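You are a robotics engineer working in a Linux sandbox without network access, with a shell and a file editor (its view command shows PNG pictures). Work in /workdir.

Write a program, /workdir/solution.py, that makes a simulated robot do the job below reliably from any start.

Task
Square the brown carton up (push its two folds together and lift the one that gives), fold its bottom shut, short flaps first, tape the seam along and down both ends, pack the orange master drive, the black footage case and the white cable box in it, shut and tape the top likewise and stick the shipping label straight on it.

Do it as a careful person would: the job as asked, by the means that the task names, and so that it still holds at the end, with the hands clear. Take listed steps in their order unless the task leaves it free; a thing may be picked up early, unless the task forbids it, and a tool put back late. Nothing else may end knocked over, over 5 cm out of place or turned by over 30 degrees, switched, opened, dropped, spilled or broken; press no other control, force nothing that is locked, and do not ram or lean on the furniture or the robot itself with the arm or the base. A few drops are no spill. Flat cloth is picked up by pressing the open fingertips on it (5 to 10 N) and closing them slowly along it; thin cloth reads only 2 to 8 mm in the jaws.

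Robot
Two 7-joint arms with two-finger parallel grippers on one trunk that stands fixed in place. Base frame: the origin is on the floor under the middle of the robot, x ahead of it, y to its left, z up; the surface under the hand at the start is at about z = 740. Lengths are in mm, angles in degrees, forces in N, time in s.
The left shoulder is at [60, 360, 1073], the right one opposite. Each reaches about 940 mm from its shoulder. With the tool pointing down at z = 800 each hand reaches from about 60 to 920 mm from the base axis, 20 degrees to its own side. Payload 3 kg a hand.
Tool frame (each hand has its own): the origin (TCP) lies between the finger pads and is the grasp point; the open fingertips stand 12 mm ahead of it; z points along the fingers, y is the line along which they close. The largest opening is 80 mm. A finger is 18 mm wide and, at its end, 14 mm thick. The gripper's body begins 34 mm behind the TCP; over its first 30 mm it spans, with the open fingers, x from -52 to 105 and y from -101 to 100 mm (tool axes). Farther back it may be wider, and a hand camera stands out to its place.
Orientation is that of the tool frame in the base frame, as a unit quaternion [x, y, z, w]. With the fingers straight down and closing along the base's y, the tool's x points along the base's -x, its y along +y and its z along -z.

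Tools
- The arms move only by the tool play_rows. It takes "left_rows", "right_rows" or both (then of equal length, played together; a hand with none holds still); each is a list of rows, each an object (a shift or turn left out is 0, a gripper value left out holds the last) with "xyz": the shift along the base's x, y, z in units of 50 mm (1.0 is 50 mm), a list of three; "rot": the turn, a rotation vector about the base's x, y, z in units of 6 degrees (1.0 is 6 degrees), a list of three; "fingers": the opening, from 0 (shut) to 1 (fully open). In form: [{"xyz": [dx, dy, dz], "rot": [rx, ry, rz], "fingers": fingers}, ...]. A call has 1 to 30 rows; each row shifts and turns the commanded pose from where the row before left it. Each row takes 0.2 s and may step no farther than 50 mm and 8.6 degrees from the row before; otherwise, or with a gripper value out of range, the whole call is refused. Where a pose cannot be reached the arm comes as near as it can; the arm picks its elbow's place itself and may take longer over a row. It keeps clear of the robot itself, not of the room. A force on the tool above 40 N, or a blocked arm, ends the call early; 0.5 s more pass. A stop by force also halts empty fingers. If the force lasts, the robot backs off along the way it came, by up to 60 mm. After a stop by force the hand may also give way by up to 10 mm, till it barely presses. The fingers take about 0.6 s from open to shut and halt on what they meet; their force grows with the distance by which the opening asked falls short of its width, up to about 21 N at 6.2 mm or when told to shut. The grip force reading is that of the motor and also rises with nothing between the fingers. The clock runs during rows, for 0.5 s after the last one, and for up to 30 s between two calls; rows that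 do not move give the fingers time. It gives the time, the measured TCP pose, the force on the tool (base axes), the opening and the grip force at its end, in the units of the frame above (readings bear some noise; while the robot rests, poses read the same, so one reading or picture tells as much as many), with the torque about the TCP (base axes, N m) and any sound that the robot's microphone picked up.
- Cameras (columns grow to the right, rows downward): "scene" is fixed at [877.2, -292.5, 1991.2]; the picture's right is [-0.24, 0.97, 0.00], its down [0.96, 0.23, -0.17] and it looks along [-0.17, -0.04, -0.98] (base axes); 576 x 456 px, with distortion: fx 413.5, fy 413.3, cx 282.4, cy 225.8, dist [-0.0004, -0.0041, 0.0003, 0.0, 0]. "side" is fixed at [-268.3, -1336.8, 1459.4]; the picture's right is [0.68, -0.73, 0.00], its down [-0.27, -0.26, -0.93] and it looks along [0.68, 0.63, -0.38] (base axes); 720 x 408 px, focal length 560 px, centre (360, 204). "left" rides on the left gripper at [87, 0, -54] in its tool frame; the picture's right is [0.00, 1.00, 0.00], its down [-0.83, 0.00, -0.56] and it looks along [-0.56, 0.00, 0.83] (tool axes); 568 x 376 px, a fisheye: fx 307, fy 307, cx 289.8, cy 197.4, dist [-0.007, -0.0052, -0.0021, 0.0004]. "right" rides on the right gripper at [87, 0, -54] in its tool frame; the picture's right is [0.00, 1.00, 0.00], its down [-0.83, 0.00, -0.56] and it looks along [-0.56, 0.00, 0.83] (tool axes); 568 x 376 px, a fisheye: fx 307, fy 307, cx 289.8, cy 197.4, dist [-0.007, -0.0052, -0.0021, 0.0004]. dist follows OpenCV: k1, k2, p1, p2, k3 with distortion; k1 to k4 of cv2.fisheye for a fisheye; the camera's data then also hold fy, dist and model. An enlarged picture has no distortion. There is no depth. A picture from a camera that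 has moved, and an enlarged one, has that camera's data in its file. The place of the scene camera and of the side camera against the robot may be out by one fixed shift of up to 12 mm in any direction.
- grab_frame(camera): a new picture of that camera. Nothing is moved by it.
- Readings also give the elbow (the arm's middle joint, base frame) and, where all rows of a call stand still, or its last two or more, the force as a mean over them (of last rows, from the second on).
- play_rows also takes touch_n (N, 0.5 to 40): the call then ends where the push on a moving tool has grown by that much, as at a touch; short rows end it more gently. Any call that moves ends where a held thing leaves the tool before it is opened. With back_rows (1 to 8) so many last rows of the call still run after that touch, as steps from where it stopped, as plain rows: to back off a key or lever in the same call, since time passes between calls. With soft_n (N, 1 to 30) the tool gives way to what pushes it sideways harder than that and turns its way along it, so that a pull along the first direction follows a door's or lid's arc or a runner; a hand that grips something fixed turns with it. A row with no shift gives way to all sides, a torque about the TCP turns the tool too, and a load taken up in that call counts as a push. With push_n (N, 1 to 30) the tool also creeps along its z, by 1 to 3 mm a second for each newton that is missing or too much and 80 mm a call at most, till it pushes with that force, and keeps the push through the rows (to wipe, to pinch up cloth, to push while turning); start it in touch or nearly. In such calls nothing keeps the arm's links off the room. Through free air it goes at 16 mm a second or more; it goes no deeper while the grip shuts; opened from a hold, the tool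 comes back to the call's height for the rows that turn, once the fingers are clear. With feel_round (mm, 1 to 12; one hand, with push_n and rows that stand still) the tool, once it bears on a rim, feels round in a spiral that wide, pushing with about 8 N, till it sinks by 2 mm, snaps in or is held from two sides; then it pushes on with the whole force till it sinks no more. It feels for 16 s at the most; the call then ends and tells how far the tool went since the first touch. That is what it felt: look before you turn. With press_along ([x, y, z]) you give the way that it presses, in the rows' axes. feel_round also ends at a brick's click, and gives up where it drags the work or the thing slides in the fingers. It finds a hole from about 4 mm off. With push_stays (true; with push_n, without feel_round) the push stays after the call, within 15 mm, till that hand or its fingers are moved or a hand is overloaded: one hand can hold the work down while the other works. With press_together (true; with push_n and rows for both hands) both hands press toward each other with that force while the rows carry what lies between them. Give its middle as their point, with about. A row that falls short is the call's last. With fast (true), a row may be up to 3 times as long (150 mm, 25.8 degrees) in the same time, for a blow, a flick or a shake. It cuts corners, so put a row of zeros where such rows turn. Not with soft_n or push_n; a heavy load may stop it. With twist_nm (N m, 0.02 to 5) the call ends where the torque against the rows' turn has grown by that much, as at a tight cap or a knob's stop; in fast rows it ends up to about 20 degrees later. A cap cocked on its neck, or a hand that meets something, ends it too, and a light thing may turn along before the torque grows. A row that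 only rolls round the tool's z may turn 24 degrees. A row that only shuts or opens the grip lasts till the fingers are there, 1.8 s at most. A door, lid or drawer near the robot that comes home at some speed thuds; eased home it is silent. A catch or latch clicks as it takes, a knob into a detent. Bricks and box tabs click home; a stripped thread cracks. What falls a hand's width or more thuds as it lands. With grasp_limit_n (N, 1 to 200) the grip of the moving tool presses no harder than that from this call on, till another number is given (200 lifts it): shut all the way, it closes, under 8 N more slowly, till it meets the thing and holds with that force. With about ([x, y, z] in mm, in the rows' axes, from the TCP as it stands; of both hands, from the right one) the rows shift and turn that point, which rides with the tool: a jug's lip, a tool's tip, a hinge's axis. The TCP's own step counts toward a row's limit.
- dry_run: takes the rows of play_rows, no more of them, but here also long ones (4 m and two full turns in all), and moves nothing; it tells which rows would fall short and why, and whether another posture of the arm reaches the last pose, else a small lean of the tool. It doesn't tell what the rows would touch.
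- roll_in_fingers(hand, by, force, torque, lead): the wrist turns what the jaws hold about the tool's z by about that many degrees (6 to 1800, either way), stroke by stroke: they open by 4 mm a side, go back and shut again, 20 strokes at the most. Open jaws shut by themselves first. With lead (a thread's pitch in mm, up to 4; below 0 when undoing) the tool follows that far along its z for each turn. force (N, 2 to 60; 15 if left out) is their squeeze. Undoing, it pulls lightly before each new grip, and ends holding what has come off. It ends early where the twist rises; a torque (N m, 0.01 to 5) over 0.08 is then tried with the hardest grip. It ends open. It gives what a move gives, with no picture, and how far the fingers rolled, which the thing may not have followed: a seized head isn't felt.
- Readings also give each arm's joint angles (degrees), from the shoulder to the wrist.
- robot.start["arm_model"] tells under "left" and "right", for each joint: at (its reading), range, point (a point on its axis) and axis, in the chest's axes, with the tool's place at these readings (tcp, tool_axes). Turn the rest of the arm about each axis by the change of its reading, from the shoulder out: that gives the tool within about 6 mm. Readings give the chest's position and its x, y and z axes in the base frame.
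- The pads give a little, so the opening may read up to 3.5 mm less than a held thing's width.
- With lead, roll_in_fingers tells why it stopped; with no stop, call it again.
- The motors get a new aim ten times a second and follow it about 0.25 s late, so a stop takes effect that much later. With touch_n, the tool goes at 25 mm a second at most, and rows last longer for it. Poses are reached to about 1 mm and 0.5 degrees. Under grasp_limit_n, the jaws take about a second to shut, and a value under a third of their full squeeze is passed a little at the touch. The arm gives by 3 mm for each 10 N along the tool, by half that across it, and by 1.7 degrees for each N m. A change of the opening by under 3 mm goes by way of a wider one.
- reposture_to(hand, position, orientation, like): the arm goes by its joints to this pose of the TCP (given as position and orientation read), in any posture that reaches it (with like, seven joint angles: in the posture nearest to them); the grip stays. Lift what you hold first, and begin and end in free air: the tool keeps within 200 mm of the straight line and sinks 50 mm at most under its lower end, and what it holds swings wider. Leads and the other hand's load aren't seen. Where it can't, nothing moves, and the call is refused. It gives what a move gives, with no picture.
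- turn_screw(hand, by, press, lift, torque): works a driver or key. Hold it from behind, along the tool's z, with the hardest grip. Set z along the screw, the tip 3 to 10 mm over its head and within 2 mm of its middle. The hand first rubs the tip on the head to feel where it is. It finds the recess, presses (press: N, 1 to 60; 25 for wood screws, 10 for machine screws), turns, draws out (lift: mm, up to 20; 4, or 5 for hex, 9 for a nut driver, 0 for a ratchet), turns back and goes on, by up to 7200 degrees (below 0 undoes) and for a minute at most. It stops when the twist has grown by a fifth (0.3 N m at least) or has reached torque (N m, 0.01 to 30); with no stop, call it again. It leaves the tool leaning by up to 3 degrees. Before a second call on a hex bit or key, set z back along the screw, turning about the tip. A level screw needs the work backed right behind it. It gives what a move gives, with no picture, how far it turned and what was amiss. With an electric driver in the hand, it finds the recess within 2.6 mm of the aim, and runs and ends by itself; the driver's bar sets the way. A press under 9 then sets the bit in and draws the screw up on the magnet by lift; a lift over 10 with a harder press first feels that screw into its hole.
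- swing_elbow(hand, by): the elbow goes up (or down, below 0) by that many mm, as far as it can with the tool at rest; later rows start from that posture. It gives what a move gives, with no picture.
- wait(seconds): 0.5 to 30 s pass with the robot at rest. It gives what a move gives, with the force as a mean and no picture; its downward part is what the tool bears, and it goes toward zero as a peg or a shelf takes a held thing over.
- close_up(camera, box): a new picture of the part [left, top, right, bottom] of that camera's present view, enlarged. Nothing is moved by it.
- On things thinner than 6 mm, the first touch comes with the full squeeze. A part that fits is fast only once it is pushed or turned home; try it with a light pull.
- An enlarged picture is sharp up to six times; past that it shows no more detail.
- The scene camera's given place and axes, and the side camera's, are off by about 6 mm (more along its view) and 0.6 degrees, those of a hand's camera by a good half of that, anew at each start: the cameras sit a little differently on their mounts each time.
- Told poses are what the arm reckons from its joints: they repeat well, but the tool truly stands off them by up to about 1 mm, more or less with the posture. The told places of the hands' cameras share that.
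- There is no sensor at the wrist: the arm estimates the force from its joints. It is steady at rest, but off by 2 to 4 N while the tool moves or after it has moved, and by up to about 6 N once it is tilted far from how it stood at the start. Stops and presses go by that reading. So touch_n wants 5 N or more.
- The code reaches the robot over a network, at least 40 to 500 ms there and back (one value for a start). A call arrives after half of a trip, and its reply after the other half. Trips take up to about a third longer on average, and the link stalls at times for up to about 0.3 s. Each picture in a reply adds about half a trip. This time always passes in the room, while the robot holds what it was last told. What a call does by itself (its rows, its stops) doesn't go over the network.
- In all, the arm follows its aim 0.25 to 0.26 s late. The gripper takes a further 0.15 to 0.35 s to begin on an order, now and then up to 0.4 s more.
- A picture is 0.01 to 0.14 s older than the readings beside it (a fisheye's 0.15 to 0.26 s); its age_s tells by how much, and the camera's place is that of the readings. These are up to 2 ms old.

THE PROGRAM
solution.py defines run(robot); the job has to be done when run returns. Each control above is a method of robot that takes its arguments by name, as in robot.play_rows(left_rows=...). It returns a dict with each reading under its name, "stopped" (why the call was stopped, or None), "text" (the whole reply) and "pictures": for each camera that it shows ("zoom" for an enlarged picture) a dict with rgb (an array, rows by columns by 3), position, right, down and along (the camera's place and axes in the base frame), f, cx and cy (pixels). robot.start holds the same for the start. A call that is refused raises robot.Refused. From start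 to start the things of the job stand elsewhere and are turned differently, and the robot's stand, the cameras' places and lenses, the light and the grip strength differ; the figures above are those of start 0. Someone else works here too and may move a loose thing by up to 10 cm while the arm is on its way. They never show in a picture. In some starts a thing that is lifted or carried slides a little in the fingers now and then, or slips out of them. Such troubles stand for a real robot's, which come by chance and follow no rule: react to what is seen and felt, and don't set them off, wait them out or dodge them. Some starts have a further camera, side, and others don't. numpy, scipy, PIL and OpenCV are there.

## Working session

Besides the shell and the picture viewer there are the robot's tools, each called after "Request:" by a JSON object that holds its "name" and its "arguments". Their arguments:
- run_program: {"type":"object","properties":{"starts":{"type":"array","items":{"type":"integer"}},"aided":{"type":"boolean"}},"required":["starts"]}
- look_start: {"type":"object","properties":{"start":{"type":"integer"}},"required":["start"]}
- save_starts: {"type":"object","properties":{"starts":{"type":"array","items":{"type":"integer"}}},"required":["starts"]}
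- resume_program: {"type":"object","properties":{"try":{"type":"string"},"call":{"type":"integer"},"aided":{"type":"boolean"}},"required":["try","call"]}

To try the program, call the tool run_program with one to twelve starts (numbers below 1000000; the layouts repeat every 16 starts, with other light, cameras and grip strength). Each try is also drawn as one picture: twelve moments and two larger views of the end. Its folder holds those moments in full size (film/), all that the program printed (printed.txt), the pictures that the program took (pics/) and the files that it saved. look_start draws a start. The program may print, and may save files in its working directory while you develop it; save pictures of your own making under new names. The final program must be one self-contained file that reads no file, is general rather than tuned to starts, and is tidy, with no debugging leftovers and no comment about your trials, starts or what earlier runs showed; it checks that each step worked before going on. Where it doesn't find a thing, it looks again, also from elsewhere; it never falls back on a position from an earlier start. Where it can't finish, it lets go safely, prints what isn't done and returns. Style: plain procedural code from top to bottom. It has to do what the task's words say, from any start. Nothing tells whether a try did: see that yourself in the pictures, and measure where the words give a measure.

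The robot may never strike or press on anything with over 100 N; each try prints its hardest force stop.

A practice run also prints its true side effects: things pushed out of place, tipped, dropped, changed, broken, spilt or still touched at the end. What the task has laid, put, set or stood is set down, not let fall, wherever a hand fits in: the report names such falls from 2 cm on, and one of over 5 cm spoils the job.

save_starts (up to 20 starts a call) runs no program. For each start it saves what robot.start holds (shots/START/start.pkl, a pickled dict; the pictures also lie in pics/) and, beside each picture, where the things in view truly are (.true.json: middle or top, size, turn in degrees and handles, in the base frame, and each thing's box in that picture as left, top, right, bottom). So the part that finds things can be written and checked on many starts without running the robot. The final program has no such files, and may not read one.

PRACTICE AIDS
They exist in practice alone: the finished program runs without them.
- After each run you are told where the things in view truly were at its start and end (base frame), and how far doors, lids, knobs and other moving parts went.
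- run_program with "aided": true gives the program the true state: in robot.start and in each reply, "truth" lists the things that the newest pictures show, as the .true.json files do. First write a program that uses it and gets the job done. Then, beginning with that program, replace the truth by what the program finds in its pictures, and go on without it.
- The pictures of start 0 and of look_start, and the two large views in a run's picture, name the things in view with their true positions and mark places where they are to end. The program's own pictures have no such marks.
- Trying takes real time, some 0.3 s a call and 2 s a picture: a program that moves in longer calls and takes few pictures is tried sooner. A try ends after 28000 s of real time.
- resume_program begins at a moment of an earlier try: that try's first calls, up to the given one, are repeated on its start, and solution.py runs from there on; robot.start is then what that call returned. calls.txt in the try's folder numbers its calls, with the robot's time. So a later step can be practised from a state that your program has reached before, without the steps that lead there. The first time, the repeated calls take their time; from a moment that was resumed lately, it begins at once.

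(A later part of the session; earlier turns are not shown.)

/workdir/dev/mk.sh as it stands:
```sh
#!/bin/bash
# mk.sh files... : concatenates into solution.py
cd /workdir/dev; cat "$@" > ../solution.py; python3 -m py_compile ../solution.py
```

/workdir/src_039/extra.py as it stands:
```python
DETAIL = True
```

Request:
{"name": "run_program", "arguments": {"starts": [180,195,203,204,205,206,207,208,209,210], "aided": true}}

```text
start 180: the program ran to its end; ended at 1027 s after 477 calls; force stops 0; side effects: none; picture: runs/087_start180/film.png
truly, at the start (base frame, mm): brown carton middle [656.0, -181.0, 746.0], turned -90.0 degrees; orange master drive middle [583.0, 24.0, 755.0], turned 96.0 degrees; brown carton inside top [611.0, -181.0, 832.0], turned -90.0 degrees; black footage case middle [567.0, 122.0, 756.0], turned -46.0 degrees; white cable box middle [644.0, 313.0, 758.0], turned 171.0 degrees; shipping label middle [785.0, 90.0, 819.0], turned -90.0 degrees; brown carton back bottom flap middle [562.0, -351.0, 756.0], turned to 0.0 degrees (shut 90.0, open 0.0); brown carton back wall middle [655.0, -351.0, 756.0], turned to 178.0 degrees (shut 90.0, open 0.0); brown carton right bottom flap middle [565.0, -386.0, 749.0], turned to -0.0 degrees (shut 90.0, open 0.0); brown carton front bottom flap middle [562.0, -181.0, 746.0], turned to 0.0 degrees (shut 90.0, open 0.0); brown carton left bottom flap middle [566.0, -146.0, 753.0], turned to 0.0 degrees (shut 90.0, open 0.0); brown carton right wall middle [655.0, -386.0, 749.0], turned to 2.0 degrees (shut 90.0, open 0.0); brown carton left wall middle [656.0, -146.0, 753.0], turned to 2.0 degrees (shut 90.0, open 0.0); green packing mat middle [695.0, -220.0,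 742.0], turned -90.0 degrees; brown carton back top flap middle [749.0, -351.0, 756.0], turned to 0.0 degrees (shut 90.0, open 0.0); brown carton front top flap middle [750.0, -181.0, 746.0], turned to 0.0 degrees (shut 90.0, open 0.0)
truly, at the end (base frame, mm): brown carton middle [631.0, -344.0, 796.0], turned -169.0 degrees; orange master drive middle [617.0, -271.0, 758.0], turned 11.0 degrees; brown carton inside top [615.0, -259.0, 752.0], turned -169.0 degrees; black footage case middle [616.0, -272.0, 781.0], turned 10.0 degrees; white cable box middle [617.0, -273.0, 809.0], turned -170.0 degrees; shipping label middle [602.0, -218.0, 849.0], turned -79.0 degrees
truly, parts that move: brown carton back bottom flap turns from 90 (shut) to 0 (open) degrees: 0 at the start, 0 to 90.3 on the way, 90 at the end; brown carton back wall turns from 90 (shut) to 0 (open) degrees: 178 at the start, 47.1 to 178 on the way, 92.2 at the end; brown carton right bottom flap turns from 90 (shut) to 0 (open) degrees: -0 at the start, -0 to 162.5 on the way, 89.7 at the end; brown carton front bottom flap turns from 90 (shut) to 0 (open) degrees: 0 at the start, -0.1 to 90.3 on the way, 90 at the end; brown carton left bottom flap turns from 90 (shut) to 0 (open) degrees: 0 at the start, 0 to 161.7 on the way, 89.7 at the end; brown carton right wall turns from 90 (shut) to 0 (open) degrees: 2 at the start, 2 to 132.9 on the way, 87.8 at the end; brown carton left wall turns from 90 (shut) to 0 (open) degrees: 2 at the start, 2 to 132.9 on the way, 87.8 at the end; brown carton back top flap turns from 90 (shut) to 0 (open) degrees: 0 at the start, -0.2 to 90.3 on the way, 90.1 at the end
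Done: the carton is packed, taped and labelled.

start 195: the program ran to its end; ended at 1094 s after 503 calls; force stops 0; side effects: none; picture: runs/087_start195/film.png
truly, at the start (base frame, mm): brown carton middle [492.0, -159.0, 746.0], turned -11.0 degrees; orange master drive middle [450.0, 100.0, 755.0], turned -88.0 degrees; brown carton inside top [484.0, -203.0, 832.0], turned -11.0 degrees; black footage case middle [576.0, 404.0, 752.0], turned 28.0 degrees; white cable box middle [407.0, 177.0, 760.0], turned -81.0 degrees; shipping label middle [635.0, 140.0, 819.0], turned -90.0 degrees; label feeder middle [661.0, 140.0, 781.0], turned -90.0 degrees; brown carton left bottom flap middle [441.0, -241.0, 753.0], turned to 0.0 degrees (shut 90.0, open 0.0); brown carton front bottom flap middle [475.0, -251.0, 746.0], turned to 0.0 degrees (shut 90.0, open 0.0); brown carton left wall middle [458.0, -152.0, 753.0], turned to 2.0 degrees (shut 90.0, open 0.0); green packing mat middle [545.0, -170.0, 742.0], turned -90.0 degrees; brown carton left top flap middle [474.0, -64.0, 753.0], turned to 0.0 degrees (shut 90.0, open 0.0); brown carton back bottom flap middle [642.0, -283.0, 756.0], turned to 0.0 degrees (shut 90.0, open 0.0); brown carton front top flap middle [510.0, -67.0, 746.0], turned to 0.0 degrees (shut 90.0, open 0.0); brown carton back wall middle [659.0, -190.0, 756.0], turned to 178.0 degrees (shut 90.0, open 0.0); brown carton right bottom flap middle [677.0, -285.0, 749.0], turned to -0.0 degrees (shut 90.0, open 0.0)
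truly, at the end (base frame, mm): brown carton middle [594.0, -368.0, 796.0], turned 180.0 degrees; orange master drive middle [592.0, -294.0, 758.0], turned 180.0 degrees; brown carton inside top [594.0, -281.0, 752.0], turned 180.0 degrees; black footage case middle [590.0, -296.0, 781.0], turned 0.0 degrees; white cable box middle [591.0, -294.0, 809.0], turned 180.0 degrees; shipping label middle [591.0, -240.0, 849.0], turned -90.0 degrees
truly, parts that move: brown carton left bottom flap turns from 90 (shut) to 0 (open) degrees: 0 at the start, 0 to 165.7 on the way, 89.7 at the end; brown carton front bottom flap turns from 90 (shut) to 0 (open) degrees: 0 at the start, -0.5 to 90.3 on the way, 90 at the end; brown carton left wall turns from 90 (shut) to 0 (open) degrees: 2 at the start, 2 to 132.6 on the way, 87.8 at the end; brown carton left top flap turns from 90 (shut) to 0 (open) degrees: 0 at the start, 0 to 162.4 on the way, 93.4 at the end; brown carton back bottom flap turns from 90 (shut) to 0 (open) degrees: 0 at the start, 0 to 90.3 on the way, 90 at the end; brown carton front top flap turns from 90 (shut) to 0 (open) degrees: 0 at the start, -0.6 to 90.4 on the way, 90.2 at the end; brown carton back wall turns from 90 (shut) to 0 (open) degrees: 178 at the start, 47.4 to 178 on the way, 92.2 at the end; brown carton right bottom flap turns from 90 (shut) to 0 (open) degrees: -0 at the start, -0.1 to 164 on the way, 89.7 at the end
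Done: the carton is packed, taped and labelled.

start 203: the program ran to its end; ended at 1076 s after 501 calls; force stops 0; side effects: none; picture: runs/087_start203/film.png
truly, at the start (base frame, mm): brown carton middle [530.0, -219.0, 746.0], turned -90.0 degrees; orange master drive middle [420.0, 216.0, 751.0], turned -93.0 degrees; brown carton inside top [486.0, -219.0, 832.0], turned -90.0 degrees; black footage case middle [410.0, 25.0, 756.0], turned 140.0 degrees; white cable box middle [531.0, 87.0, 760.0], turned 120.0 degrees; shipping label middle [636.0, 5.0, 819.0], turned -90.0 degrees; brown carton left wall middle [531.0, -184.0, 753.0], turned to 2.0 degrees (shut 90.0, open 0.0); green packing mat middle [545.0, -304.0, 742.0], turned -90.0 degrees; brown carton front bottom flap middle [437.0, -219.0, 746.0], turned to 0.0 degrees (shut 90.0, open 0.0); brown carton left bottom flap middle [441.0, -184.0, 753.0], turned to 0.0 degrees (shut 90.0, open 0.0); brown carton back wall middle [530.0, -389.0, 756.0], turned to 178.0 degrees (shut 90.0, open 0.0); brown carton front top flap middle [624.0, -220.0, 746.0], turned to 0.0 degrees (shut 90.0, open 0.0); brown carton left top flap middle [620.0, -185.0, 753.0], turned to 0.0 degrees (shut 90.0, open 0.0); brown carton back bottom flap middle [436.0, -389.0, 756.0], turned to 0.0 degrees (shut 90.0, open 0.0); brown carton back top flap middle [624.0, -390.0, 756.0], turned to 0.0 degrees (shut 90.0, open 0.0); brown carton right wall middle [530.0, -424.0, 749.0], turned to 2.0 degrees (shut 90.0, open 0.0)
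truly, at the end (base frame, mm): brown carton middle [594.0, -369.0, 796.0], turned -180.0 degrees; orange master drive middle [591.0, -294.0, 758.0], turned -180.0 degrees; brown carton inside top [593.0, -282.0, 752.0], turned -180.0 degrees; black footage case middle [592.0, -294.0, 781.0], turned -180.0 degrees; white cable box middle [591.0, -293.0, 809.0], turned -180.0 degrees; shipping label middle [590.0, -242.0, 849.0], turned -93.0 degrees
truly, parts that move: brown carton left wall turns from 90 (shut) to 0 (open) degrees: 2 at the start, 2 to 132.4 on the way, 87.8 at the end; brown carton front bottom flap turns from 90 (shut) to 0 (open) degrees: 0 at the start, -0.3 to 90.4 on the way, 90 at the end; brown carton left bottom flap turns from 90 (shut) to 0 (open) degrees: 0 at the start, 0 to 164.8 on the way, 89.7 at the end; brown carton back wall turns from 90 (shut) to 0 (open) degrees: 178 at the start, 47.6 to 178 on the way, 92.2 at the end; brown carton front top flap turns from 90 (shut) to 0 (open) degrees: 0 at the start, -0.5 to 90.3 on the way, 90.1 at the end; brown carton left top flap turns from 90 (shut) to 0 (open) degrees: 0 at the start, 0 to 164.3 on the way, 89.9 at the end; brown carton back bottom flap turns from 90 (shut) to 0 (open) degrees: 0 at the start, 0 to 90.3 on the way, 90 at the end; brown carton back top flap turns from 90 (shut) to 0 (open) degrees: 0 at the start, 0 to 90.3 on the way, 90.1 at the end
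Done: the carton is packed, taped and labelled.

start 204: the program ran to its end; ended at 1134 s after 519 calls; force stops 0; side effects: none; picture: runs/087_start204/film.png
truly, at the start (base frame, mm): brown carton middle [524.0, -184.0, 746.0], turned -89.0 degrees; orange master drive middle [402.0, 207.0, 755.0], turned 103.0 degrees; brown carton inside top [480.0, -184.0, 832.0], turned -89.0 degrees; black footage case middle [546.0, 74.0, 756.0], turned -176.0 degrees; white cable box middle [525.0, 248.0, 758.0], turned -147.0 degrees; shipping label middle [627.0, 42.0, 819.0], turned -89.0 degrees; brown carton back bottom flap middle [432.0, -355.0, 756.0], turned to 0.0 degrees (shut 90.0, open 0.0); brown carton back wall middle [526.0, -354.0, 756.0], turned to 178.0 degrees (shut 90.0, open 0.0); brown carton right bottom flap middle [436.0, -390.0, 749.0], turned to -0.0 degrees (shut 90.0, open 0.0); green packing mat middle [540.0, -268.0, 742.0], turned -89.0 degrees; brown carton right wall middle [526.0, -389.0, 749.0], turned to 2.0 degrees (shut 90.0, open 0.0); brown carton front bottom flap middle [430.0, -185.0, 746.0], turned to 0.0 degrees (shut 90.0, open 0.0); brown carton left bottom flap middle [434.0, -150.0, 753.0], turned to 0.0 degrees (shut 90.0, open 0.0); label feeder middle [653.0, 43.0, 781.0], turned -89.0 degrees; brown carton left wall middle [524.0, -149.0, 753.0], turned to 2.0 degrees (shut 90.0, open 0.0); brown carton back top flap middle [620.0, -353.0, 756.0], turned to 0.0 degrees (shut 90.0, open 0.0)
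truly, at the end (base frame, mm): brown carton middle [595.0, -367.0, 796.0], turned -180.0 degrees; orange master drive middle [592.0, -293.0, 758.0], turned 0.0 degrees; brown carton inside top [595.0, -280.0, 752.0], turned -180.0 degrees; black footage case middle [593.0, -294.0, 781.0], turned 180.0 degrees; white cable box middle [593.0, -297.0, 809.0], turned -180.0 degrees; shipping label middle [593.0, -236.0, 849.0], turned -90.0 degrees
truly, parts that move: brown carton back bottom flap turns from 90 (shut) to 0 (open) degrees: 0 at the start, 0 to 90.3 on the way, 90 at the end; brown carton back wall turns from 90 (shut) to 0 (open) degrees: 178 at the start, 47.2 to 178 on the way, 92.2 at the end; brown carton right bottom flap turns from 90 (shut) to 0 (open) degrees: -0 at the start, -0 to 161.7 on the way, 89.7 at the end; brown carton right wall turns from 90 (shut) to 0 (open) degrees: 2 at the start, 2 to 132.8 on the way, 87.8 at the end; brown carton front bottom flap turns from 90 (shut) to 0 (open) degrees: 0 at the start, 0 to 90.3 on the way, 90 at the end; brown carton left bottom flap turns from 90 (shut) to 0 (open) degrees: 0 at the start, 0 to 163.1 on the way, 89.7 at the end; brown carton left wall turns from 90 (shut) to 0 (open) degrees: 2 at the start, 2 to 132.8 on the way, 87.8 at the end; brown carton back top flap turns from 90 (shut) to 0 (open) degrees: 0 at the start, -0.1 to 90.3 on the way, 90.1 at the end
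Done: the carton is packed, taped and labelled.

start 205: the program ran to its end; ended at 1062 s after 506 calls; force stops 0; side effects: none; picture: runs/087_start205/film.png
truly, at the start (base frame, mm): brown carton middle [507.0, -236.0, 746.0], turned -9.0 degrees; orange master drive middle [400.0, 0.0, 755.0], turned -88.0 degrees; brown carton inside top [500.0, -280.0, 832.0], turned -9.0 degrees; black footage case middle [496.0, 297.0, 752.0], turned -4.0 degrees; white cable box middle [540.0, 184.0, 760.0], turned -118.0 degrees; shipping label middle [585.0, 40.0, 819.0], turned -90.0 degrees; brown carton left bottom flap middle [458.0, -319.0, 753.0], turned to 0.0 degrees (shut 90.0, open 0.0); brown carton left wall middle [472.0, -230.0, 753.0], turned to 2.0 degrees (shut 90.0, open 0.0); brown carton front bottom flap middle [492.0, -329.0, 746.0], turned to 0.0 degrees (shut 90.0, open 0.0); green packing mat middle [495.0, -270.0, 742.0], turned -90.0 degrees; label feeder middle [611.0, 40.0, 781.0], turned -90.0 degrees; brown carton left top flap middle [486.0, -142.0, 753.0], turned to 0.0 degrees (shut 90.0, open 0.0); brown carton front top flap middle [521.0, -143.0, 746.0], turned to 0.0 degrees (shut 90.0, open 0.0); brown carton back bottom flap middle [660.0, -355.0, 756.0], turned to 0.0 degrees (shut 90.0, open 0.0); brown carton back wall middle [674.0, -262.0, 756.0], turned to 178.0 degrees (shut 90.0, open 0.0); brown carton right bottom flap middle [695.0, -356.0, 749.0], turned to -0.0 degrees (shut 90.0, open 0.0)
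truly, at the end (base frame, mm): brown carton middle [555.0, -366.0, 796.0], turned 180.0 degrees; orange master drive middle [553.0, -292.0, 758.0], turned 180.0 degrees; brown carton inside top [555.0, -279.0, 752.0], turned 180.0 degrees; black footage case middle [554.0, -293.0, 781.0], turned 0.0 degrees; white cable box middle [554.0, -291.0, 809.0], turned 180.0 degrees; shipping label middle [553.0, -237.0, 849.0], turned -90.0 degrees
truly, parts that move: brown carton left bottom flap turns from 90 (shut) to 0 (open) degrees: 0 at the start, 0 to 162.2 on the way, 89.7 at the end; brown carton left wall turns from 90 (shut) to 0 (open) degrees: 2 at the start, 2 to 133.2 on the way, 87.8 at the end; brown carton front bottom flap turns from 90 (shut) to 0 (open) degrees: 0 at the start, -0.1 to 90.4 on the way, 90 at the end; brown carton left top flap turns from 90 (shut) to 0 (open) degrees: 0 at the start, 0 to 162.2 on the way, 92.6 at the end; brown carton front top flap turns from 90 (shut) to 0 (open) degrees: 0 at the start, -0.7 to 90.4 on the way, 90.2 at the end; brown carton back bottom flap turns from 90 (shut) to 0 (open) degrees: 0 at the start, 0 to 90.3 on the way, 90 at the end; brown carton back wall turns from 90 (shut) to 0 (open) degrees: 178 at the start, 46.8 to 178 on the way, 92.2 at the end; brown carton right bottom flap turns from 90 (shut) to 0 (open) degrees: -0 at the start, -0.1 to 162.1 on the way, 89.7 at the end
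Done: the carton is packed, taped and labelled.

start 206: the program ran to its end; ended at 1103 s after 484 calls; force stops 0; side effects: none; picture: runs/087_start206/film.png
truly, at the start (base frame, mm): brown carton middle [523.0, -182.0, 746.0], turned -91.0 degrees; orange master drive middle [607.0, 163.0, 755.0], turned -114.0 degrees; brown carton inside top [478.0, -182.0, 832.0], turned -91.0 degrees; black footage case middle [418.0, 64.0, 756.0], turned -26.0 degrees; white cable box middle [459.0, 221.0, 760.0], turned -166.0 degrees; shipping label middle [631.0, 41.0, 819.0], turned -91.0 degrees; brown carton back top flap middle [614.0, -353.0, 756.0], turned to 0.0 degrees (shut 90.0, open 0.0); green packing mat middle [537.0, -267.0, 742.0], turned -91.0 degrees; brown carton front top flap middle [617.0, -183.0, 746.0], turned to 0.0 degrees (shut 90.0, open 0.0); brown carton back wall middle [520.0, -352.0, 756.0], turned to 178.0 degrees (shut 90.0, open 0.0); brown carton left top flap middle [613.0, -148.0, 753.0], turned to 0.0 degrees (shut 90.0, open 0.0); brown carton left wall middle [523.0, -147.0, 753.0], turned to 2.0 degrees (shut 90.0, open 0.0); brown carton back bottom flap middle [427.0, -351.0, 756.0], turned to 0.0 degrees (shut 90.0, open 0.0); brown carton front bottom flap middle [429.0, -181.0, 746.0], turned to 0.0 degrees (shut 90.0, open 0.0); brown carton left bottom flap middle [433.0, -146.0, 753.0], turned to 0.0 degrees (shut 90.0, open 0.0); label feeder middle [657.0, 41.0, 781.0], turned -91.0 degrees
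truly, at the end (base frame, mm): brown carton middle [593.0, -366.0, 796.0], turned 179.0 degrees; orange master drive middle [592.0, -290.0, 758.0], turned 180.0 degrees; brown carton inside top [594.0, -279.0, 752.0], turned 179.0 degrees; black footage case middle [591.0, -293.0, 781.0], turned 0.0 degrees; white cable box middle [592.0, -294.0, 809.0], turned 180.0 degrees; shipping label middle [590.0, -235.0, 849.0], turned -90.0 degrees
truly, parts that move: brown carton back top flap turns from 90 (shut) to 0 (open) degrees: 0 at the start, 0 to 90.3 on the way, 90.1 at the end; brown carton front top flap turns from 90 (shut) to 0 (open) degrees: 0 at the start, -0.5 to 90.4 on the way, 90.2 at the end; brown carton back wall turns from 90 (shut) to 0 (open) degrees: 178 at the start, 47 to 178 on the way, 92.2 at the end; brown carton left top flap turns from 90 (shut) to 0 (open) degrees: 0 at the start, 0 to 164.6 on the way, 92.6 at the end; brown carton left wall turns from 90 (shut) to 0 (open) degrees: 2 at the start, 2 to 133 on the way, 87.8 at the end; brown carton back bottom flap turns from 90 (shut) to 0 (open) degrees: 0 at the start, 0 to 90.3 on the way, 90 at the end; brown carton front bottom flap turns from 90 (shut) to 0 (open) degrees: 0 at the start, -0.3 to 90.3 on the way, 90 at the end; brown carton left bottom flap turns from 90 (shut) to 0 (open) degrees: 0 at the start, 0 to 163.1 on the way, 89.7 at the end
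Done: the carton is packed, taped and labelled.

start 207: the program ran to its end; ended at 1151 s after 447 calls; force stops 0; side effects: none; picture: runs/087_start207/film.png
truly, at the start (base frame, mm): brown carton middle [580.0, -135.0, 746.0], turned -90.0 degrees; orange master drive middle [473.0, 257.0, 755.0], turned 100.0 degrees; brown carton inside top [535.0, -135.0, 832.0], turned -90.0 degrees; black footage case middle [466.0, 38.0, 756.0], turned -88.0 degrees; white cable box middle [635.0, 266.0, 760.0], turned -126.0 degrees; shipping label middle [685.0, 90.0, 819.0], turned -90.0 degrees; brown carton back wall middle [580.0, -305.0, 756.0], turned to 178.0 degrees (shut 90.0, open 0.0); brown carton back bottom flap middle [486.0, -305.0, 756.0], turned to 0.0 degrees (shut 90.0, open 0.0); brown carton right wall middle [580.0, -340.0, 749.0], turned to 2.0 degrees (shut 90.0, open 0.0); brown carton right bottom flap middle [490.0, -340.0, 749.0], turned to -0.0 degrees (shut 90.0, open 0.0); green packing mat middle [595.0, -220.0, 742.0], turned -90.0 degrees; brown carton back top flap middle [674.0, -305.0, 756.0], turned to 0.0 degrees (shut 90.0, open 0.0); brown carton right top flap middle [670.0, -340.0, 749.0], turned to -0.0 degrees (shut 90.0, open 0.0); brown carton front bottom flap middle [486.0, -135.0, 746.0], turned to 0.0 degrees (shut 90.0, open 0.0); brown carton left wall middle [580.0, -100.0, 753.0], turned to 2.0 degrees (shut 90.0, open 0.0); brown carton left bottom flap middle [490.0, -100.0, 753.0], turned to 0.0 degrees (shut 90.0, open 0.0)
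truly, at the end (base frame, mm): brown carton middle [595.0, -366.0, 796.0], turned -158.0 degrees; orange master drive middle [564.0, -298.0, 758.0], turned 22.0 degrees; brown carton inside top [563.0, -286.0, 752.0], turned -158.0 degrees; black footage case middle [565.0, -299.0, 781.0], turned -158.0 degrees; white cable box middle [563.0, -298.0, 809.0], turned -158.0 degrees; shipping label middle [542.0, -248.0, 849.0], turned -68.0 degrees
truly, parts that move: brown carton back wall turns from 90 (shut) to 0 (open) degrees: 178 at the start, 46.5 to 178 on the way, 92.2 at the end; brown carton back bottom flap turns from 90 (shut) to 0 (open) degrees: 0 at the start, 0 to 90.4 on the way, 90 at the end; brown carton right wall turns from 90 (shut) to 0 (open) degrees: 2 at the start, 2 to 133.5 on the way, 87.8 at the end; brown carton right bottom flap turns from 90 (shut) to 0 (open) degrees: -0 at the start, -0 to 162.3 on the way, 89.7 at the end; brown carton back top flap turns from 90 (shut) to 0 (open) degrees: 0 at the start, -0.1 to 90.4 on the way, 90.2 at the end; brown carton right top flap turns from 90 (shut) to 0 (open) degrees: -0 at the start, -0 to 164.4 on the way, 92.8 at the end; brown carton front bottom flap turns from 90 (shut) to 0 (open) degrees: 0 at the start, 0 to 90.4 on the way, 90 at the end; brown carton left wall turns from 90 (shut) to 0 (open) degrees: 2 at the start, 2 to 133.5 on the way, 87.8 at the end
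Done: the carton is packed, taped and labelled.

start 208: the program ran to its end; ended at 1206 s after 504 calls; force stops 0; side effects: none; picture: runs/087_start208/film.png
truly, at the start (base frame, mm): brown carton middle [622.0, -117.0, 746.0], turned -90.0 degrees; orange master drive middle [541.0, 68.0, 755.0], turned -88.0 degrees; brown carton inside top [577.0, -117.0, 832.0], turned -90.0 degrees; black footage case middle [659.0, 233.0, 756.0], turned -94.0 degrees; white cable box middle [515.0, 262.0, 760.0], turned 152.0 degrees; shipping label middle [726.0, 109.0, 819.0], turned -90.0 degrees; green packing mat middle [637.0, -202.0, 742.0], turned -90.0 degrees; brown carton back wall middle [622.0, -287.0, 756.0], turned to 178.0 degrees (shut 90.0, open 0.0); brown carton back bottom flap middle [528.0, -287.0, 756.0], turned to 0.0 degrees (shut 90.0, open 0.0); brown carton left wall middle [622.0, -82.0, 753.0], turned to 2.0 degrees (shut 90.0, open 0.0); brown carton front bottom flap middle [528.0, -117.0, 746.0], turned to 0.0 degrees (shut 90.0, open 0.0); brown carton right wall middle [622.0, -322.0, 749.0], turned to 2.0 degrees (shut 90.0, open 0.0); brown carton back top flap middle [716.0, -286.0, 756.0], turned to 0.0 degrees (shut 90.0, open 0.0); brown carton left bottom flap middle [532.0, -82.0, 753.0], turned to 0.0 degrees (shut 90.0, open 0.0); brown carton front top flap middle [715.0, -116.0, 746.0], turned to 0.0 degrees (shut 90.0, open 0.0); brown carton right bottom flap middle [532.0, -322.0, 749.0], turned to -0.0 degrees (shut 90.0, open 0.0)
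truly, at the end (base frame, mm): brown carton middle [617.0, -351.0, 796.0], turned -165.0 degrees; orange master drive middle [596.0, -279.0, 758.0], turned -165.0 degrees; brown carton inside top [594.0, -267.0, 752.0], turned -165.0 degrees; black footage case middle [596.0, -278.0, 781.0], turned -165.0 degrees; white cable box middle [596.0, -279.0, 809.0], turned -165.0 degrees; shipping label middle [578.0, -226.0, 849.0], turned -75.0 degrees
truly, parts that move: brown carton back wall turns from 90 (shut) to 0 (open) degrees: 178 at the start, 47.8 to 178 on the way, 92.2 at the end; brown carton back bottom flap turns from 90 (shut) to 0 (open) degrees: 0 at the start, 0 to 90.3 on the way, 90 at the end; brown carton left wall turns from 90 (shut) to 0 (open) degrees: 2 at the start, 2 to 132.2 on the way, 87.8 at the end; brown carton front bottom flap turns from 90 (shut) to 0 (open) degrees: 0 at the start, -0.3 to 90.3 on the way, 90 at the end; brown carton right wall turns from 90 (shut) to 0 (open) degrees: 2 at the start, 2 to 132.2 on the way, 87.8 at the end; brown carton back top flap turns from 90 (shut) to 0 (open) degrees: 0 at the start, -0.3 to 90.3 on the way, 90.2 at the end; brown carton left bottom flap turns from 90 (shut) to 0 (open) degrees: 0 at the start, 0 to 161.8 on the way, 89.7 at the end; brown carton front top flap turns from 90 (shut) to 0 (open) degrees: 0 at the start, -0.3 to 90.4 on the way, 90.1 at the end
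Done: the carton is packed, taped and labelled.

start 209: the program ran to its end; ended at 1141 s after 535 calls; force stops 0; side effects: none; picture: runs/087_start209/film.png
truly, at the start (base frame, mm): brown carton middle [495.0, -250.0, 746.0], turned -14.0 degrees; orange master drive middle [476.0, -9.0, 755.0], turned -83.0 degrees; brown carton inside top [485.0, -293.0, 832.0], turned -14.0 degrees; black footage case middle [528.0, 154.0, 756.0], turned -98.0 degrees; white cable box middle [438.0, 287.0, 756.0], turned 83.0 degrees; shipping label middle [585.0, 40.0, 819.0], turned -90.0 degrees; label feeder middle [611.0, 40.0, 781.0], turned -90.0 degrees; brown carton left bottom flap middle [440.0, -329.0, 753.0], turned to 0.0 degrees (shut 90.0, open 0.0); brown carton left wall middle [461.0, -242.0, 753.0], turned to 2.0 degrees (shut 90.0, open 0.0); brown carton front bottom flap middle [473.0, -341.0, 746.0], turned to 0.0 degrees (shut 90.0, open 0.0); green packing mat middle [495.0, -270.0, 742.0], turned -90.0 degrees; brown carton left top flap middle [483.0, -154.0, 753.0], turned to 0.0 degrees (shut 90.0, open 0.0); brown carton front top flap middle [518.0, -159.0, 746.0], turned to 0.0 degrees (shut 90.0, open 0.0); brown carton back bottom flap middle [638.0, -382.0, 756.0], turned to 0.0 degrees (shut 90.0, open 0.0); brown carton back wall middle [660.0, -291.0, 756.0], turned to 178.0 degrees (shut 90.0, open 0.0); brown carton right bottom flap middle [673.0, -386.0, 749.0], turned to -0.0 degrees (shut 90.0, open 0.0)
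truly, at the end (base frame, mm): brown carton middle [555.0, -366.0, 796.0], turned 180.0 degrees; orange master drive middle [554.0, -292.0, 758.0], turned 180.0 degrees; brown carton inside top [555.0, -280.0, 752.0], turned 180.0 degrees; black footage case middle [554.0, -291.0, 781.0], turned 180.0 degrees; white cable box middle [553.0, -293.0, 809.0], turned 0.0 degrees; shipping label middle [555.0, -236.0, 849.0], turned -90.0 degrees
truly, parts that move: brown carton left bottom flap turns from 90 (shut) to 0 (open) degrees: 0 at the start, 0 to 162.4 on the way, 89.7 at the end; brown carton left wall turns from 90 (shut) to 0 (open) degrees: 2 at the start, 2 to 132.9 on the way, 87.8 at the end; brown carton front bottom flap turns from 90 (shut) to 0 (open) degrees: 0 at the start, -0.2 to 90.4 on the way, 90 at the end; brown carton left top flap turns from 90 (shut) to 0 (open) degrees: 0 at the start, 0 to 163.4 on the way, 90.3 at the end; brown carton front top flap turns from 90 (shut) to 0 (open) degrees: 0 at the start, -0.6 to 90.3 on the way, 90.1 at the end; brown carton back bottom flap turns from 90 (shut) to 0 (open) degrees: 0 at the start, 0 to 90.3 on the way, 90 at the end; brown carton back wall turns from 90 (shut) to 0 (open) degrees: 178 at the start, 47.1 to 178 on the way, 92.2 at the end; brown carton right bottom flap turns from 90 (shut) to 0 (open) degrees: -0 at the start, -0.1 to 162.8 on the way, 89.7 at the end
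Done: the carton is packed, taped and labelled.

start 210: the program ran to its end; ended at 1138 s after 504 calls; force stops 0; side effects: none; picture: runs/087_start210/film.png
truly, at the start (base frame, mm): brown carton middle [580.0, -185.0, 746.0], turned -90.0 degrees; orange master drive middle [479.0, 10.0, 755.0], turned -115.0 degrees; brown carton inside top [535.0, -185.0, 832.0], turned -90.0 degrees; black footage case middle [448.0, 135.0, 756.0], turned 100.0 degrees; white cable box middle [568.0, 217.0, 759.0], turned 79.0 degrees; shipping label middle [685.0, 40.0, 819.0], turned -90.0 degrees; brown carton back wall middle [580.0, -355.0, 756.0], turned to 178.0 degrees (shut 90.0, open 0.0); brown carton back top flap middle [674.0, -355.0, 756.0], turned to 0.0 degrees (shut 90.0, open 0.0); brown carton right wall middle [580.0, -390.0, 749.0], turned to 2.0 degrees (shut 90.0, open 0.0); brown carton right top flap middle [670.0, -390.0, 749.0], turned to -0.0 degrees (shut 90.0, open 0.0); label feeder middle [711.0, 40.0, 781.0], turned -90.0 degrees; brown carton back bottom flap middle [486.0, -355.0, 756.0], turned to 0.0 degrees (shut 90.0, open 0.0); green packing mat middle [595.0, -270.0, 742.0], turned -90.0 degrees; brown carton right bottom flap middle [490.0, -390.0, 749.0], turned to -0.0 degrees (shut 90.0, open 0.0); brown carton front top flap middle [674.0, -185.0, 746.0], turned to 0.0 degrees (shut 90.0, open 0.0); brown carton left wall middle [580.0, -150.0, 753.0], turned to 2.0 degrees (shut 90.0, open 0.0)
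truly, at the end (base frame, mm): brown carton middle [594.0, -364.0, 796.0], turned -158.0 degrees; orange master drive middle [563.0, -295.0, 758.0], turned -159.0 degrees; black footage case middle [565.0, -296.0, 781.0], turned 22.0 degrees; white cable box middle [564.0, -297.0, 809.0], turned 21.0 degrees; shipping label middle [550.0, -251.0, 849.0], turned -70.0 degrees
truly, parts that move: brown carton back wall turns from 90 (shut) to 0 (open) degrees: 178 at the start, 46.9 to 178 on the way, 92.2 at the end; brown carton back top flap turns from 90 (shut) to 0 (open) degrees: 0 at the start, -0.1 to 90.3 on the way, 90.1 at the end; brown carton right wall turns from 90 (shut) to 0 (open) degrees: 2 at the start, 2 to 133.1 on the way, 87.8 at the end; brown carton right top flap turns from 90 (shut) to 0 (open) degrees: -0 at the start, -0 to 164.4 on the way, 90.8 at the end; brown carton back bottom flap turns from 90 (shut) to 0 (open) degrees: 0 at the start, 0 to 90.3 on the way, 90 at the end; brown carton right bottom flap turns from 90 (shut) to 0 (open) degrees: -0 at the start, -0 to 164.6 on the way, 89.7 at the end; brown carton front top flap turns from 90 (shut) to 0 (open) degrees: 0 at the start, -0.4 to 90.4 on the way, 90.2 at the end; brown carton left wall turns from 90 (shut) to 0 (open) degrees: 2 at the start, 2 to 133.1 on the way, 87.8 at the end
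An attempt to tape the bottom failed: stopped in row 8 (right hand): the held thing left the tool; the commanded pose is now the measured one
An attempt to tape the bottom failed: stopped in row 3 (right hand): the held thing left the tool; the commanded pose is now the measured one
Done: the carton is packed, taped and labelled.
```

```bash
cd /workdir && ls src && cat mk.sh && grep -h "PERTURB\|SHIFTED\|bared\|label" runs/087_*/log.txt | head -120
```

```text
a_base.py
b_motion.py
c_vision.py
d_find.py
dbg.py
e_carton.py
extra.py
f_tape.py
g_pack.py
h_label.py
z_run.py
#!/bin/bash
# mk.sh final | mk.sh LAST [run step] : builds solution.py
cd /workdir/src
if [ "$1" = final ]; then cat [a-z]_*.py | grep -v '#D$' > ../solution.py
else (cat [a-z]_*.py dbg.py; echo "LAST = ${1:-99}"; [ -n "$2" ] && echo "RESUME = ('$2', $3)" || echo "RESUME = None"; [ -f extra.py ] && cat extra.py) > ../solution.py
[ -n "$2" ] && grep "^== $3 " ../runs/$2/log.txt
fi; python3 -m py_compile ../solution.py
   [313-314] SHIFTED orange master drive by -29,-119,-2 to 597,-243,759 yaw -78.0 tilt 0
   [313-314] SHIFTED black footage case by -30,-116,-2 to 597,-242,782 yaw -78.0 tilt 0
   [313-314] SHIFTED white cable box by -30,-117,-2 to 596,-242,810 yaw 102.0 tilt 0
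   [323-324] SHIFTED orange master drive by 2,-4,-1 to 599,-247,758 yaw -77.0 tilt 0
   [323-324] SHIFTED black footage case by 1,-4,-1 to 598,-246,781 yaw -78.0 tilt 0
   [323-324] SHIFTED white cable box by 1,-4,-1 to 597,-246,809 yaw 102.0 tilt 0
   [325-326] SHIFTED orange master drive by -1,4,1 to 598,-243,759 yaw -78.0 tilt 0
   [325-326] SHIFTED black footage case by 0,4,1 to 598,-242,782 yaw -78.0 tilt 0
   [326-327] SHIFTED white cable box by 0,4,0 to 597,-242,809 yaw 102.0 tilt 0
   [342-343] SHIFTED orange master drive by 17,-29,0 to 615,-272,759 yaw 10.0 tilt 0
   [342-343] SHIFTED black footage case by 17,-31,0 to 615,-273,782 yaw 10.0 tilt 0
   [342-343] SHIFTED white cable box by 18,-32,1 to 615,-274,810 yaw -170.0 tilt 0
== 11 stick the label on [call 430] t=933.1 real=1057
   [440-441] SHIFTED shipping label by 4,0,11 to 789,90,830 yaw -90.0 tilt 0
   [441-442] SHIFTED shipping label by 2,0,3 to 791,90,833 yaw -90.0 tilt 0
   label {'centre': [791.0, 90.0, 833.0], 'yaw': -90.0, 'tilt': 0, 'foot_top_z': [819.0, 846.0]} in carton [241.7 311.9 833. ] -10.5
   label {'centre': [667.0, 90.0, 897.0], 'yaw': -89.0, 'tilt': 43, 'foot_top_z': [860.0, 934.0]} in carton [119.8 334.4 897. ] -9.5
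   label {'centre': [608.0, -217.0, 864.0], 'yaw': -79.0, 'tilt': 0, 'foot_top_z': [849.0, 878.0]} in carton [  6.   43.3 864. ] 0.5
   label {'centre': [607.0, -217.0, 864.0], 'yaw': -79.0, 'tilt': 0, 'foot_top_z': [849.0, 878.0]} in carton [  5.   43.4 864. ] 0.5
   [460-461] SHIFTED shipping label by -7,-1,-15 to 601,-218,849 yaw -79.0 tilt 0
   label {'centre': [601.0, -218.0, 849.0], 'yaw': -79.0, 'tilt': 0, 'foot_top_z': [849.0, 849.0]} in carton [ -1.1  43.5 849. ] 0.5
label match 0.97 0
   label {'centre': [602.0, -218.0, 849.0], 'yaw': -79.0, 'tilt': 0, 'foot_top_z': [849.0, 849.0]} in carton [ -1.4  43.4 849. ] 0.5
   [159-160] SHIFTED red tape gun by 4,-1,0 to 558,-517,773 yaw 11.0 tilt 0
   [323-324] SHIFTED orange master drive by 4,-17,0 to 582,-194,759 yaw 108.0 tilt 0
   [323-324] SHIFTED black footage case by 3,-15,0 to 580,-193,782 yaw -72.0 tilt 0
   [323-324] SHIFTED white cable box by 5,-16,0 to 582,-193,810 yaw 107.0 tilt 0
   [352-353] SHIFTED orange master drive by -68,-129,0 to 514,-323,759 yaw -158.0 tilt 0
   [352-353] SHIFTED black footage case by -68,-132,0 to 512,-325,782 yaw 22.0 tilt 0
   [352-353] SHIFTED white cable box by -69,-131,0 to 513,-324,810 yaw -158.0 tilt 0
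   [388-389] SHIFTED red tape gun by 4,-2,0 to 560,-522,773 yaw 12.0 tilt 0
== 11 stick the label on [call 440] t=962.2 real=1078
   [450-451] SHIFTED red tape gun by -6,17,3 to 553,-507,776 yaw 13.0 tilt 8
   [451-452] SHIFTED red tape gun by -3,7,0 to 550,-500,776 yaw 13.0 tilt 8
   [452-453] SHIFTED orange master drive by 76,29,-1 to 590,-294,758 yaw 180.0 tilt 0
   [452-453] SHIFTED black footage case by 76,29,-1 to 588,-296,781 yaw 0.0 tilt 0
   [452-453] SHIFTED white cable box by 76,29,-1 to 589,-295,809 yaw 180.0 tilt 0
   [452-453] SHIFTED red tape gun by 1,-5,-3 to 551,-505,773 yaw 13.0 tilt 0
   [466-467] SHIFTED shipping label by 4,0,11 to 639,140,830 yaw -90.0 tilt 0
   [467-468] SHIFTED shipping label by 2,0,3 to 641,140,833 yaw -90.0 tilt 0
   label {'centre': [641.0, 140.0, 833.0], 'yaw': -90.0, 'tilt': 0, 'foot_top_z': [819.0, 846.0]} in carton [ 50.9 422.7 833. ] 0.0
   label {'centre': [517.0, 140.0, 898.0], 'yaw': -90.0, 'tilt': 43, 'foot_top_z': [861.0, 934.0]} in carton [-73.1 422.6 898. ] 0.0
   label {'centre': [596.0, -240.0, 864.0], 'yaw': -90.0, 'tilt': 1, 'foot_top_z': [849.0, 879.0]} in carton [  6.2  42.7 864. ] 0.0
   label {'centre': [596.0, -239.0, 864.0], 'yaw': -90.0, 'tilt': 0, 'foot_top_z': [849.0, 878.0]} in carton [  6.2  43.7 864. ] 0.0
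   [486-487] SHIFTED shipping label by -6,0,-15 to 590,-240,849 yaw -90.0 tilt 0
   label {'centre': [590.0, -240.0, 849.0], 'yaw': -90.0, 'tilt': 0, 'foot_top_z': [849.0, 849.0]} in carton [  0.2  42.6 849. ] 0.0
label match 0.96 0
   label {'centre': [591.0, -240.0, 849.0], 'yaw': -90.0, 'tilt': 0, 'foot_top_z': [849.0, 849.0]} in carton [ -0.6  42.6 849. ] 0.2
   [131-132] SHIFTED red tape gun by 4,-3,0 to 557,-653,773 yaw 12.0 tilt 0
   [283-284] SHIFTED white cable box by -21,7,0 to 510,94,760 yaw 119.0 tilt 0
   [317-318] SHIFTED orange master drive by 65,-53,0 to 583,-283,759 yaw 98.0 tilt 0
   [317-318] SHIFTED black footage case by 66,-55,0 to 584,-284,782 yaw 98.0 tilt 0
   [317-318] SHIFTED white cable box by 68,-54,0 to 585,-283,810 yaw 99.0 tilt 0
   [348-349] SHIFTED orange master drive by -69,-41,0 to 514,-324,759 yaw -159.0 tilt 0
   [348-349] SHIFTED black footage case by -69,-39,0 to 515,-323,782 yaw -159.0 tilt 0
   [348-349] SHIFTED white cable box by -72,-39,0 to 513,-322,810 yaw -159.0 tilt 0
   [385-386] SHIFTED red tape gun by 3,-2,0 to 559,-659,773 yaw 12.0 tilt 0
   [402-403] SHIFTED white cable box by 2,-3,-1 to 515,-325,809 yaw -158.0 tilt 0
   [404-405] SHIFTED orange master drive by 3,-2,-1 to 517,-326,758 yaw -158.0 tilt 0
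   [404-405] SHIFTED black footage case by 3,-2,-1 to 518,-325,781 yaw -158.0 tilt 0
== 11 stick the label on [call 434] t=940.9 real=1044
   [447-448] SHIFTED orange master drive by 74,31,0 to 591,-295,758 yaw 180.0 tilt 0
   [447-448] SHIFTED black footage case by 74,31,0 to 592,-294,781 yaw 180.0 tilt 0
   [447-448] SHIFTED white cable box by 76,31,0 to 591,-294,809 yaw 180.0 tilt 0
   [462-463] SHIFTED shipping label by 6,0,10 to 642,5,829 yaw -90.0 tilt 10
   label {'centre': [642.0, 4.0, 831.0], 'yaw': -91.0, 'tilt': 9, 'foot_top_z': [819.0, 844.0]} in carton [ 50.6 287.  831. ] -1.0
   label {'centre': [528.0, 4.0, 931.0], 'yaw': -91.0, 'tilt': 0, 'foot_top_z': [924.0, 937.0]} in carton [-63.4 286.9 931. ] -1.0
   label {'centre': [601.0, -244.0, 860.0], 'yaw': -94.0, 'tilt': 13, 'foot_top_z': [849.0, 871.0]} in carton [  9.8  38.9 860. ] -4.0
   label {'centre': [601.0, -245.0, 859.0], 'yaw': -93.0, 'tilt': 22, 'foot_top_z': [849.0, 869.0]} in carton [  9.8  37.9 859. ] -3.0
   [482-483] SHIFTED shipping label by -5,3,6 to 596,-242,866 yaw -93.0 tilt 4
   label {'centre': [593.0, -242.0, 865.0], 'yaw': -93.0, 'tilt': 17, 'foot_top_z': [849.0, 880.0]} in carton [  1.8  40.9 865. ] -3.0
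   [485-486] SHIFTED shipping label by -6,0,-17 to 590,-242,849 yaw -93.0 tilt 2
label match 0.96 -3
   label {'centre': [590.0, -242.0, 849.0], 'yaw': -93.0, 'tilt': 0, 'foot_top_z': [849.0, 849.0]} in carton [ -1.2  40.9 849. ] -3.2
   PERTURB 1
   [268-269] SHIFTED black footage case by -78,65,0 to 468,139,756 yaw -176.0 tilt 0
   [323-324] SHIFTED orange master drive by 44,-55,0 to 581,-271,759 yaw -80.0 tilt 0
   [323-324] SHIFTED black footage case by 44,-57,0 to 581,-273,782 yaw 100.0 tilt 0
   [323-324] SHIFTED white cable box by 39,-56,-1 to 578,-274,810 yaw 100.0 tilt 0
   PERTURB 1
   [352-353] SHIFTED orange master drive by -47,-35,0 to 534,-306,759 yaw 14.0 tilt 1
   [352-353] SHIFTED black footage case by -46,-33,0 to 535,-306,782 yaw -166.0 tilt 1
   [352-353] SHIFTED white cable box by -42,-35,0 to 536,-309,810 yaw -166.0 tilt 1
   [385-386] SHIFTED orange master drive by -23,-18,-1 to 511,-324,758 yaw 22.0 tilt 0
   [385-386] SHIFTED black footage case by -23,-18,-1 to 512,-324,781 yaw -158.0 tilt 0
   [385-386] SHIFTED white cable box by -22,-18,-1 to 514,-327,809 yaw -158.0 tilt 0
== 11 stick the label on [call 456] t=1002.3 real=1084
   [468-469] SHIFTED orange master drive by 80,30,0 to 591,-294,758 yaw 0.0 tilt 0
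   [468-469] SHIFTED black footage case by 80,30,0 to 592,-294,781 yaw 180.0 tilt 0
   [468-469] SHIFTED white cable box by 78,30,0 to 592,-297,809 yaw -180.0 tilt 0
   [482-483] SHIFTED shipping label by 4,0,11 to 631,42,830 yaw -89.0 tilt 0
   [483-484] SHIFTED shipping label by 2,0,3 to 633,42,833 yaw -89.0 tilt 0
   label {'centre': [633.0, 42.0, 833.0], 'yaw': -89.0, 'tilt': 0, 'foot_top_z': [819.0, 846.0]} in carton [ 42.3 321.3 833. ] 0.9
   label {'centre': [508.0, 40.0, 898.0], 'yaw': -89.0, 'tilt': 43, 'foot_top_z': [861.0, 934.0]} in carton [-82.7 319.6 898. ] 0.9
   label {'centre': [599.0, -237.0, 864.0], 'yaw': -90.0, 'tilt': 2, 'foot_top_z': [849.0, 880.0]} in carton [  7.6  42.4 864. ] -0.1
   label {'centre': [599.0, -236.0, 865.0], 'yaw': -90.0, 'tilt': 3, 'foot_top_z': [849.0, 881.0]} in carton [  7.6  43.4 865. ] -0.1
   [502-503] SHIFTED shipping label by -7,1,-15 to 592,-236,849 yaw -90.0 tilt 0
   label {'centre': [592.0, -236.0, 849.0], 'yaw': -90.0, 'tilt': 0, 'foot_top_z': [849.0, 849.0]} in carton [  0.6  43.4 849. ] -0.1
label match 0.99 0
   label {'centre': [593.0, -236.0, 849.0], 'yaw': -90.0, 'tilt': 0, 'foot_top_z': [849.0, 849.0]} in carton [  0.6  43.2 849. ] -0.1
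   [331-332] SHIFTED orange master drive by 24,-50,0 to 551,-273,759 yaw 100.0 tilt 0
   [331-332] SHIFTED black footage case by 22,-50,0 to 550,-274,782 yaw -79.0 tilt 0
   [331-332] SHIFTED white cable box by 25,-50,0 to 552,-273,810 yaw 101.0 tilt 0
   [343-344] SHIFTED orange master drive by 2,-3,0 to 553,-276,759 yaw 101.0 tilt 0
   [343-344] SHIFTED black footage case by 2,-3,0 to 552,-277,782 yaw -79.0 tilt 0
   [344-345] SHIFTED white cable box by 2,-3,0 to 554,-276,810 yaw 101.0 tilt 0
   [360-361] SHIFTED orange master drive by -86,-70,0 to 467,-346,759 yaw -158.0 tilt 0
   [360-361] SHIFTED black footage case by -84,-70,0 to 468,-347,782 yaw 22.0 tilt 0
   [360-361] SHIFTED white cable box by -87,-69,0 to 467,-345,810 yaw -158.0 tilt 0
== 11 stick the label on [call 443] t=933.3 real=1066
   [455-456] SHIFTED orange master drive by 86,52,-1 to 553,-294,758 yaw 180.0 tilt 0
   [455-456] SHIFTED black footage case by 85,53,-1 to 553,-294,781 yaw 0.0 tilt 0
   [455-456] SHIFTED white cable box by 86,52,-1 to 553,-293,809 yaw 180.0 tilt 0
   [469-470] SHIFTED shipping label by 6,1,11 to 591,41,830 yaw -90.0 tilt 11
   label {'centre': [592.0, 41.0, 833.0], 'yaw': -90.0, 'tilt': 2, 'foot_top_z': [819.0, 847.0]} in carton [ 40.1 321.6 833. ] 0.1
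   label {'centre': [467.0, 41.0, 898.0], 'yaw': -90.0, 'tilt': 43, 'foot_top_z': [862.0, 935.0]} in carton [-84.9 321.3 898. ] 0.1
   label {'centre': [558.0, -237.0, 865.0], 'yaw': -90.0, 'tilt': 3, 'foot_top_z': [849.0, 881.0]} in carton [  6.7  43.5 865. ] 0.1
   label {'centre': [558.0, -237.0, 865.0], 'yaw': -90.0, 'tilt': 3, 'foot_top_z': [849.0, 881.0]} in carton [  6.7  43.5 865. ] 0.1
   [489-490] SHIFTED shipping label by -6,0,-14 to 552,-237,851 yaw -90.0 tilt 0
   label {'centre': [552.0, -237.0, 851.0], 'yaw': -90.0, 'tilt': 0, 'foot_top_z': [849.0, 853.0]} in carton [  0.7  43.5 851. ] 0.1
```

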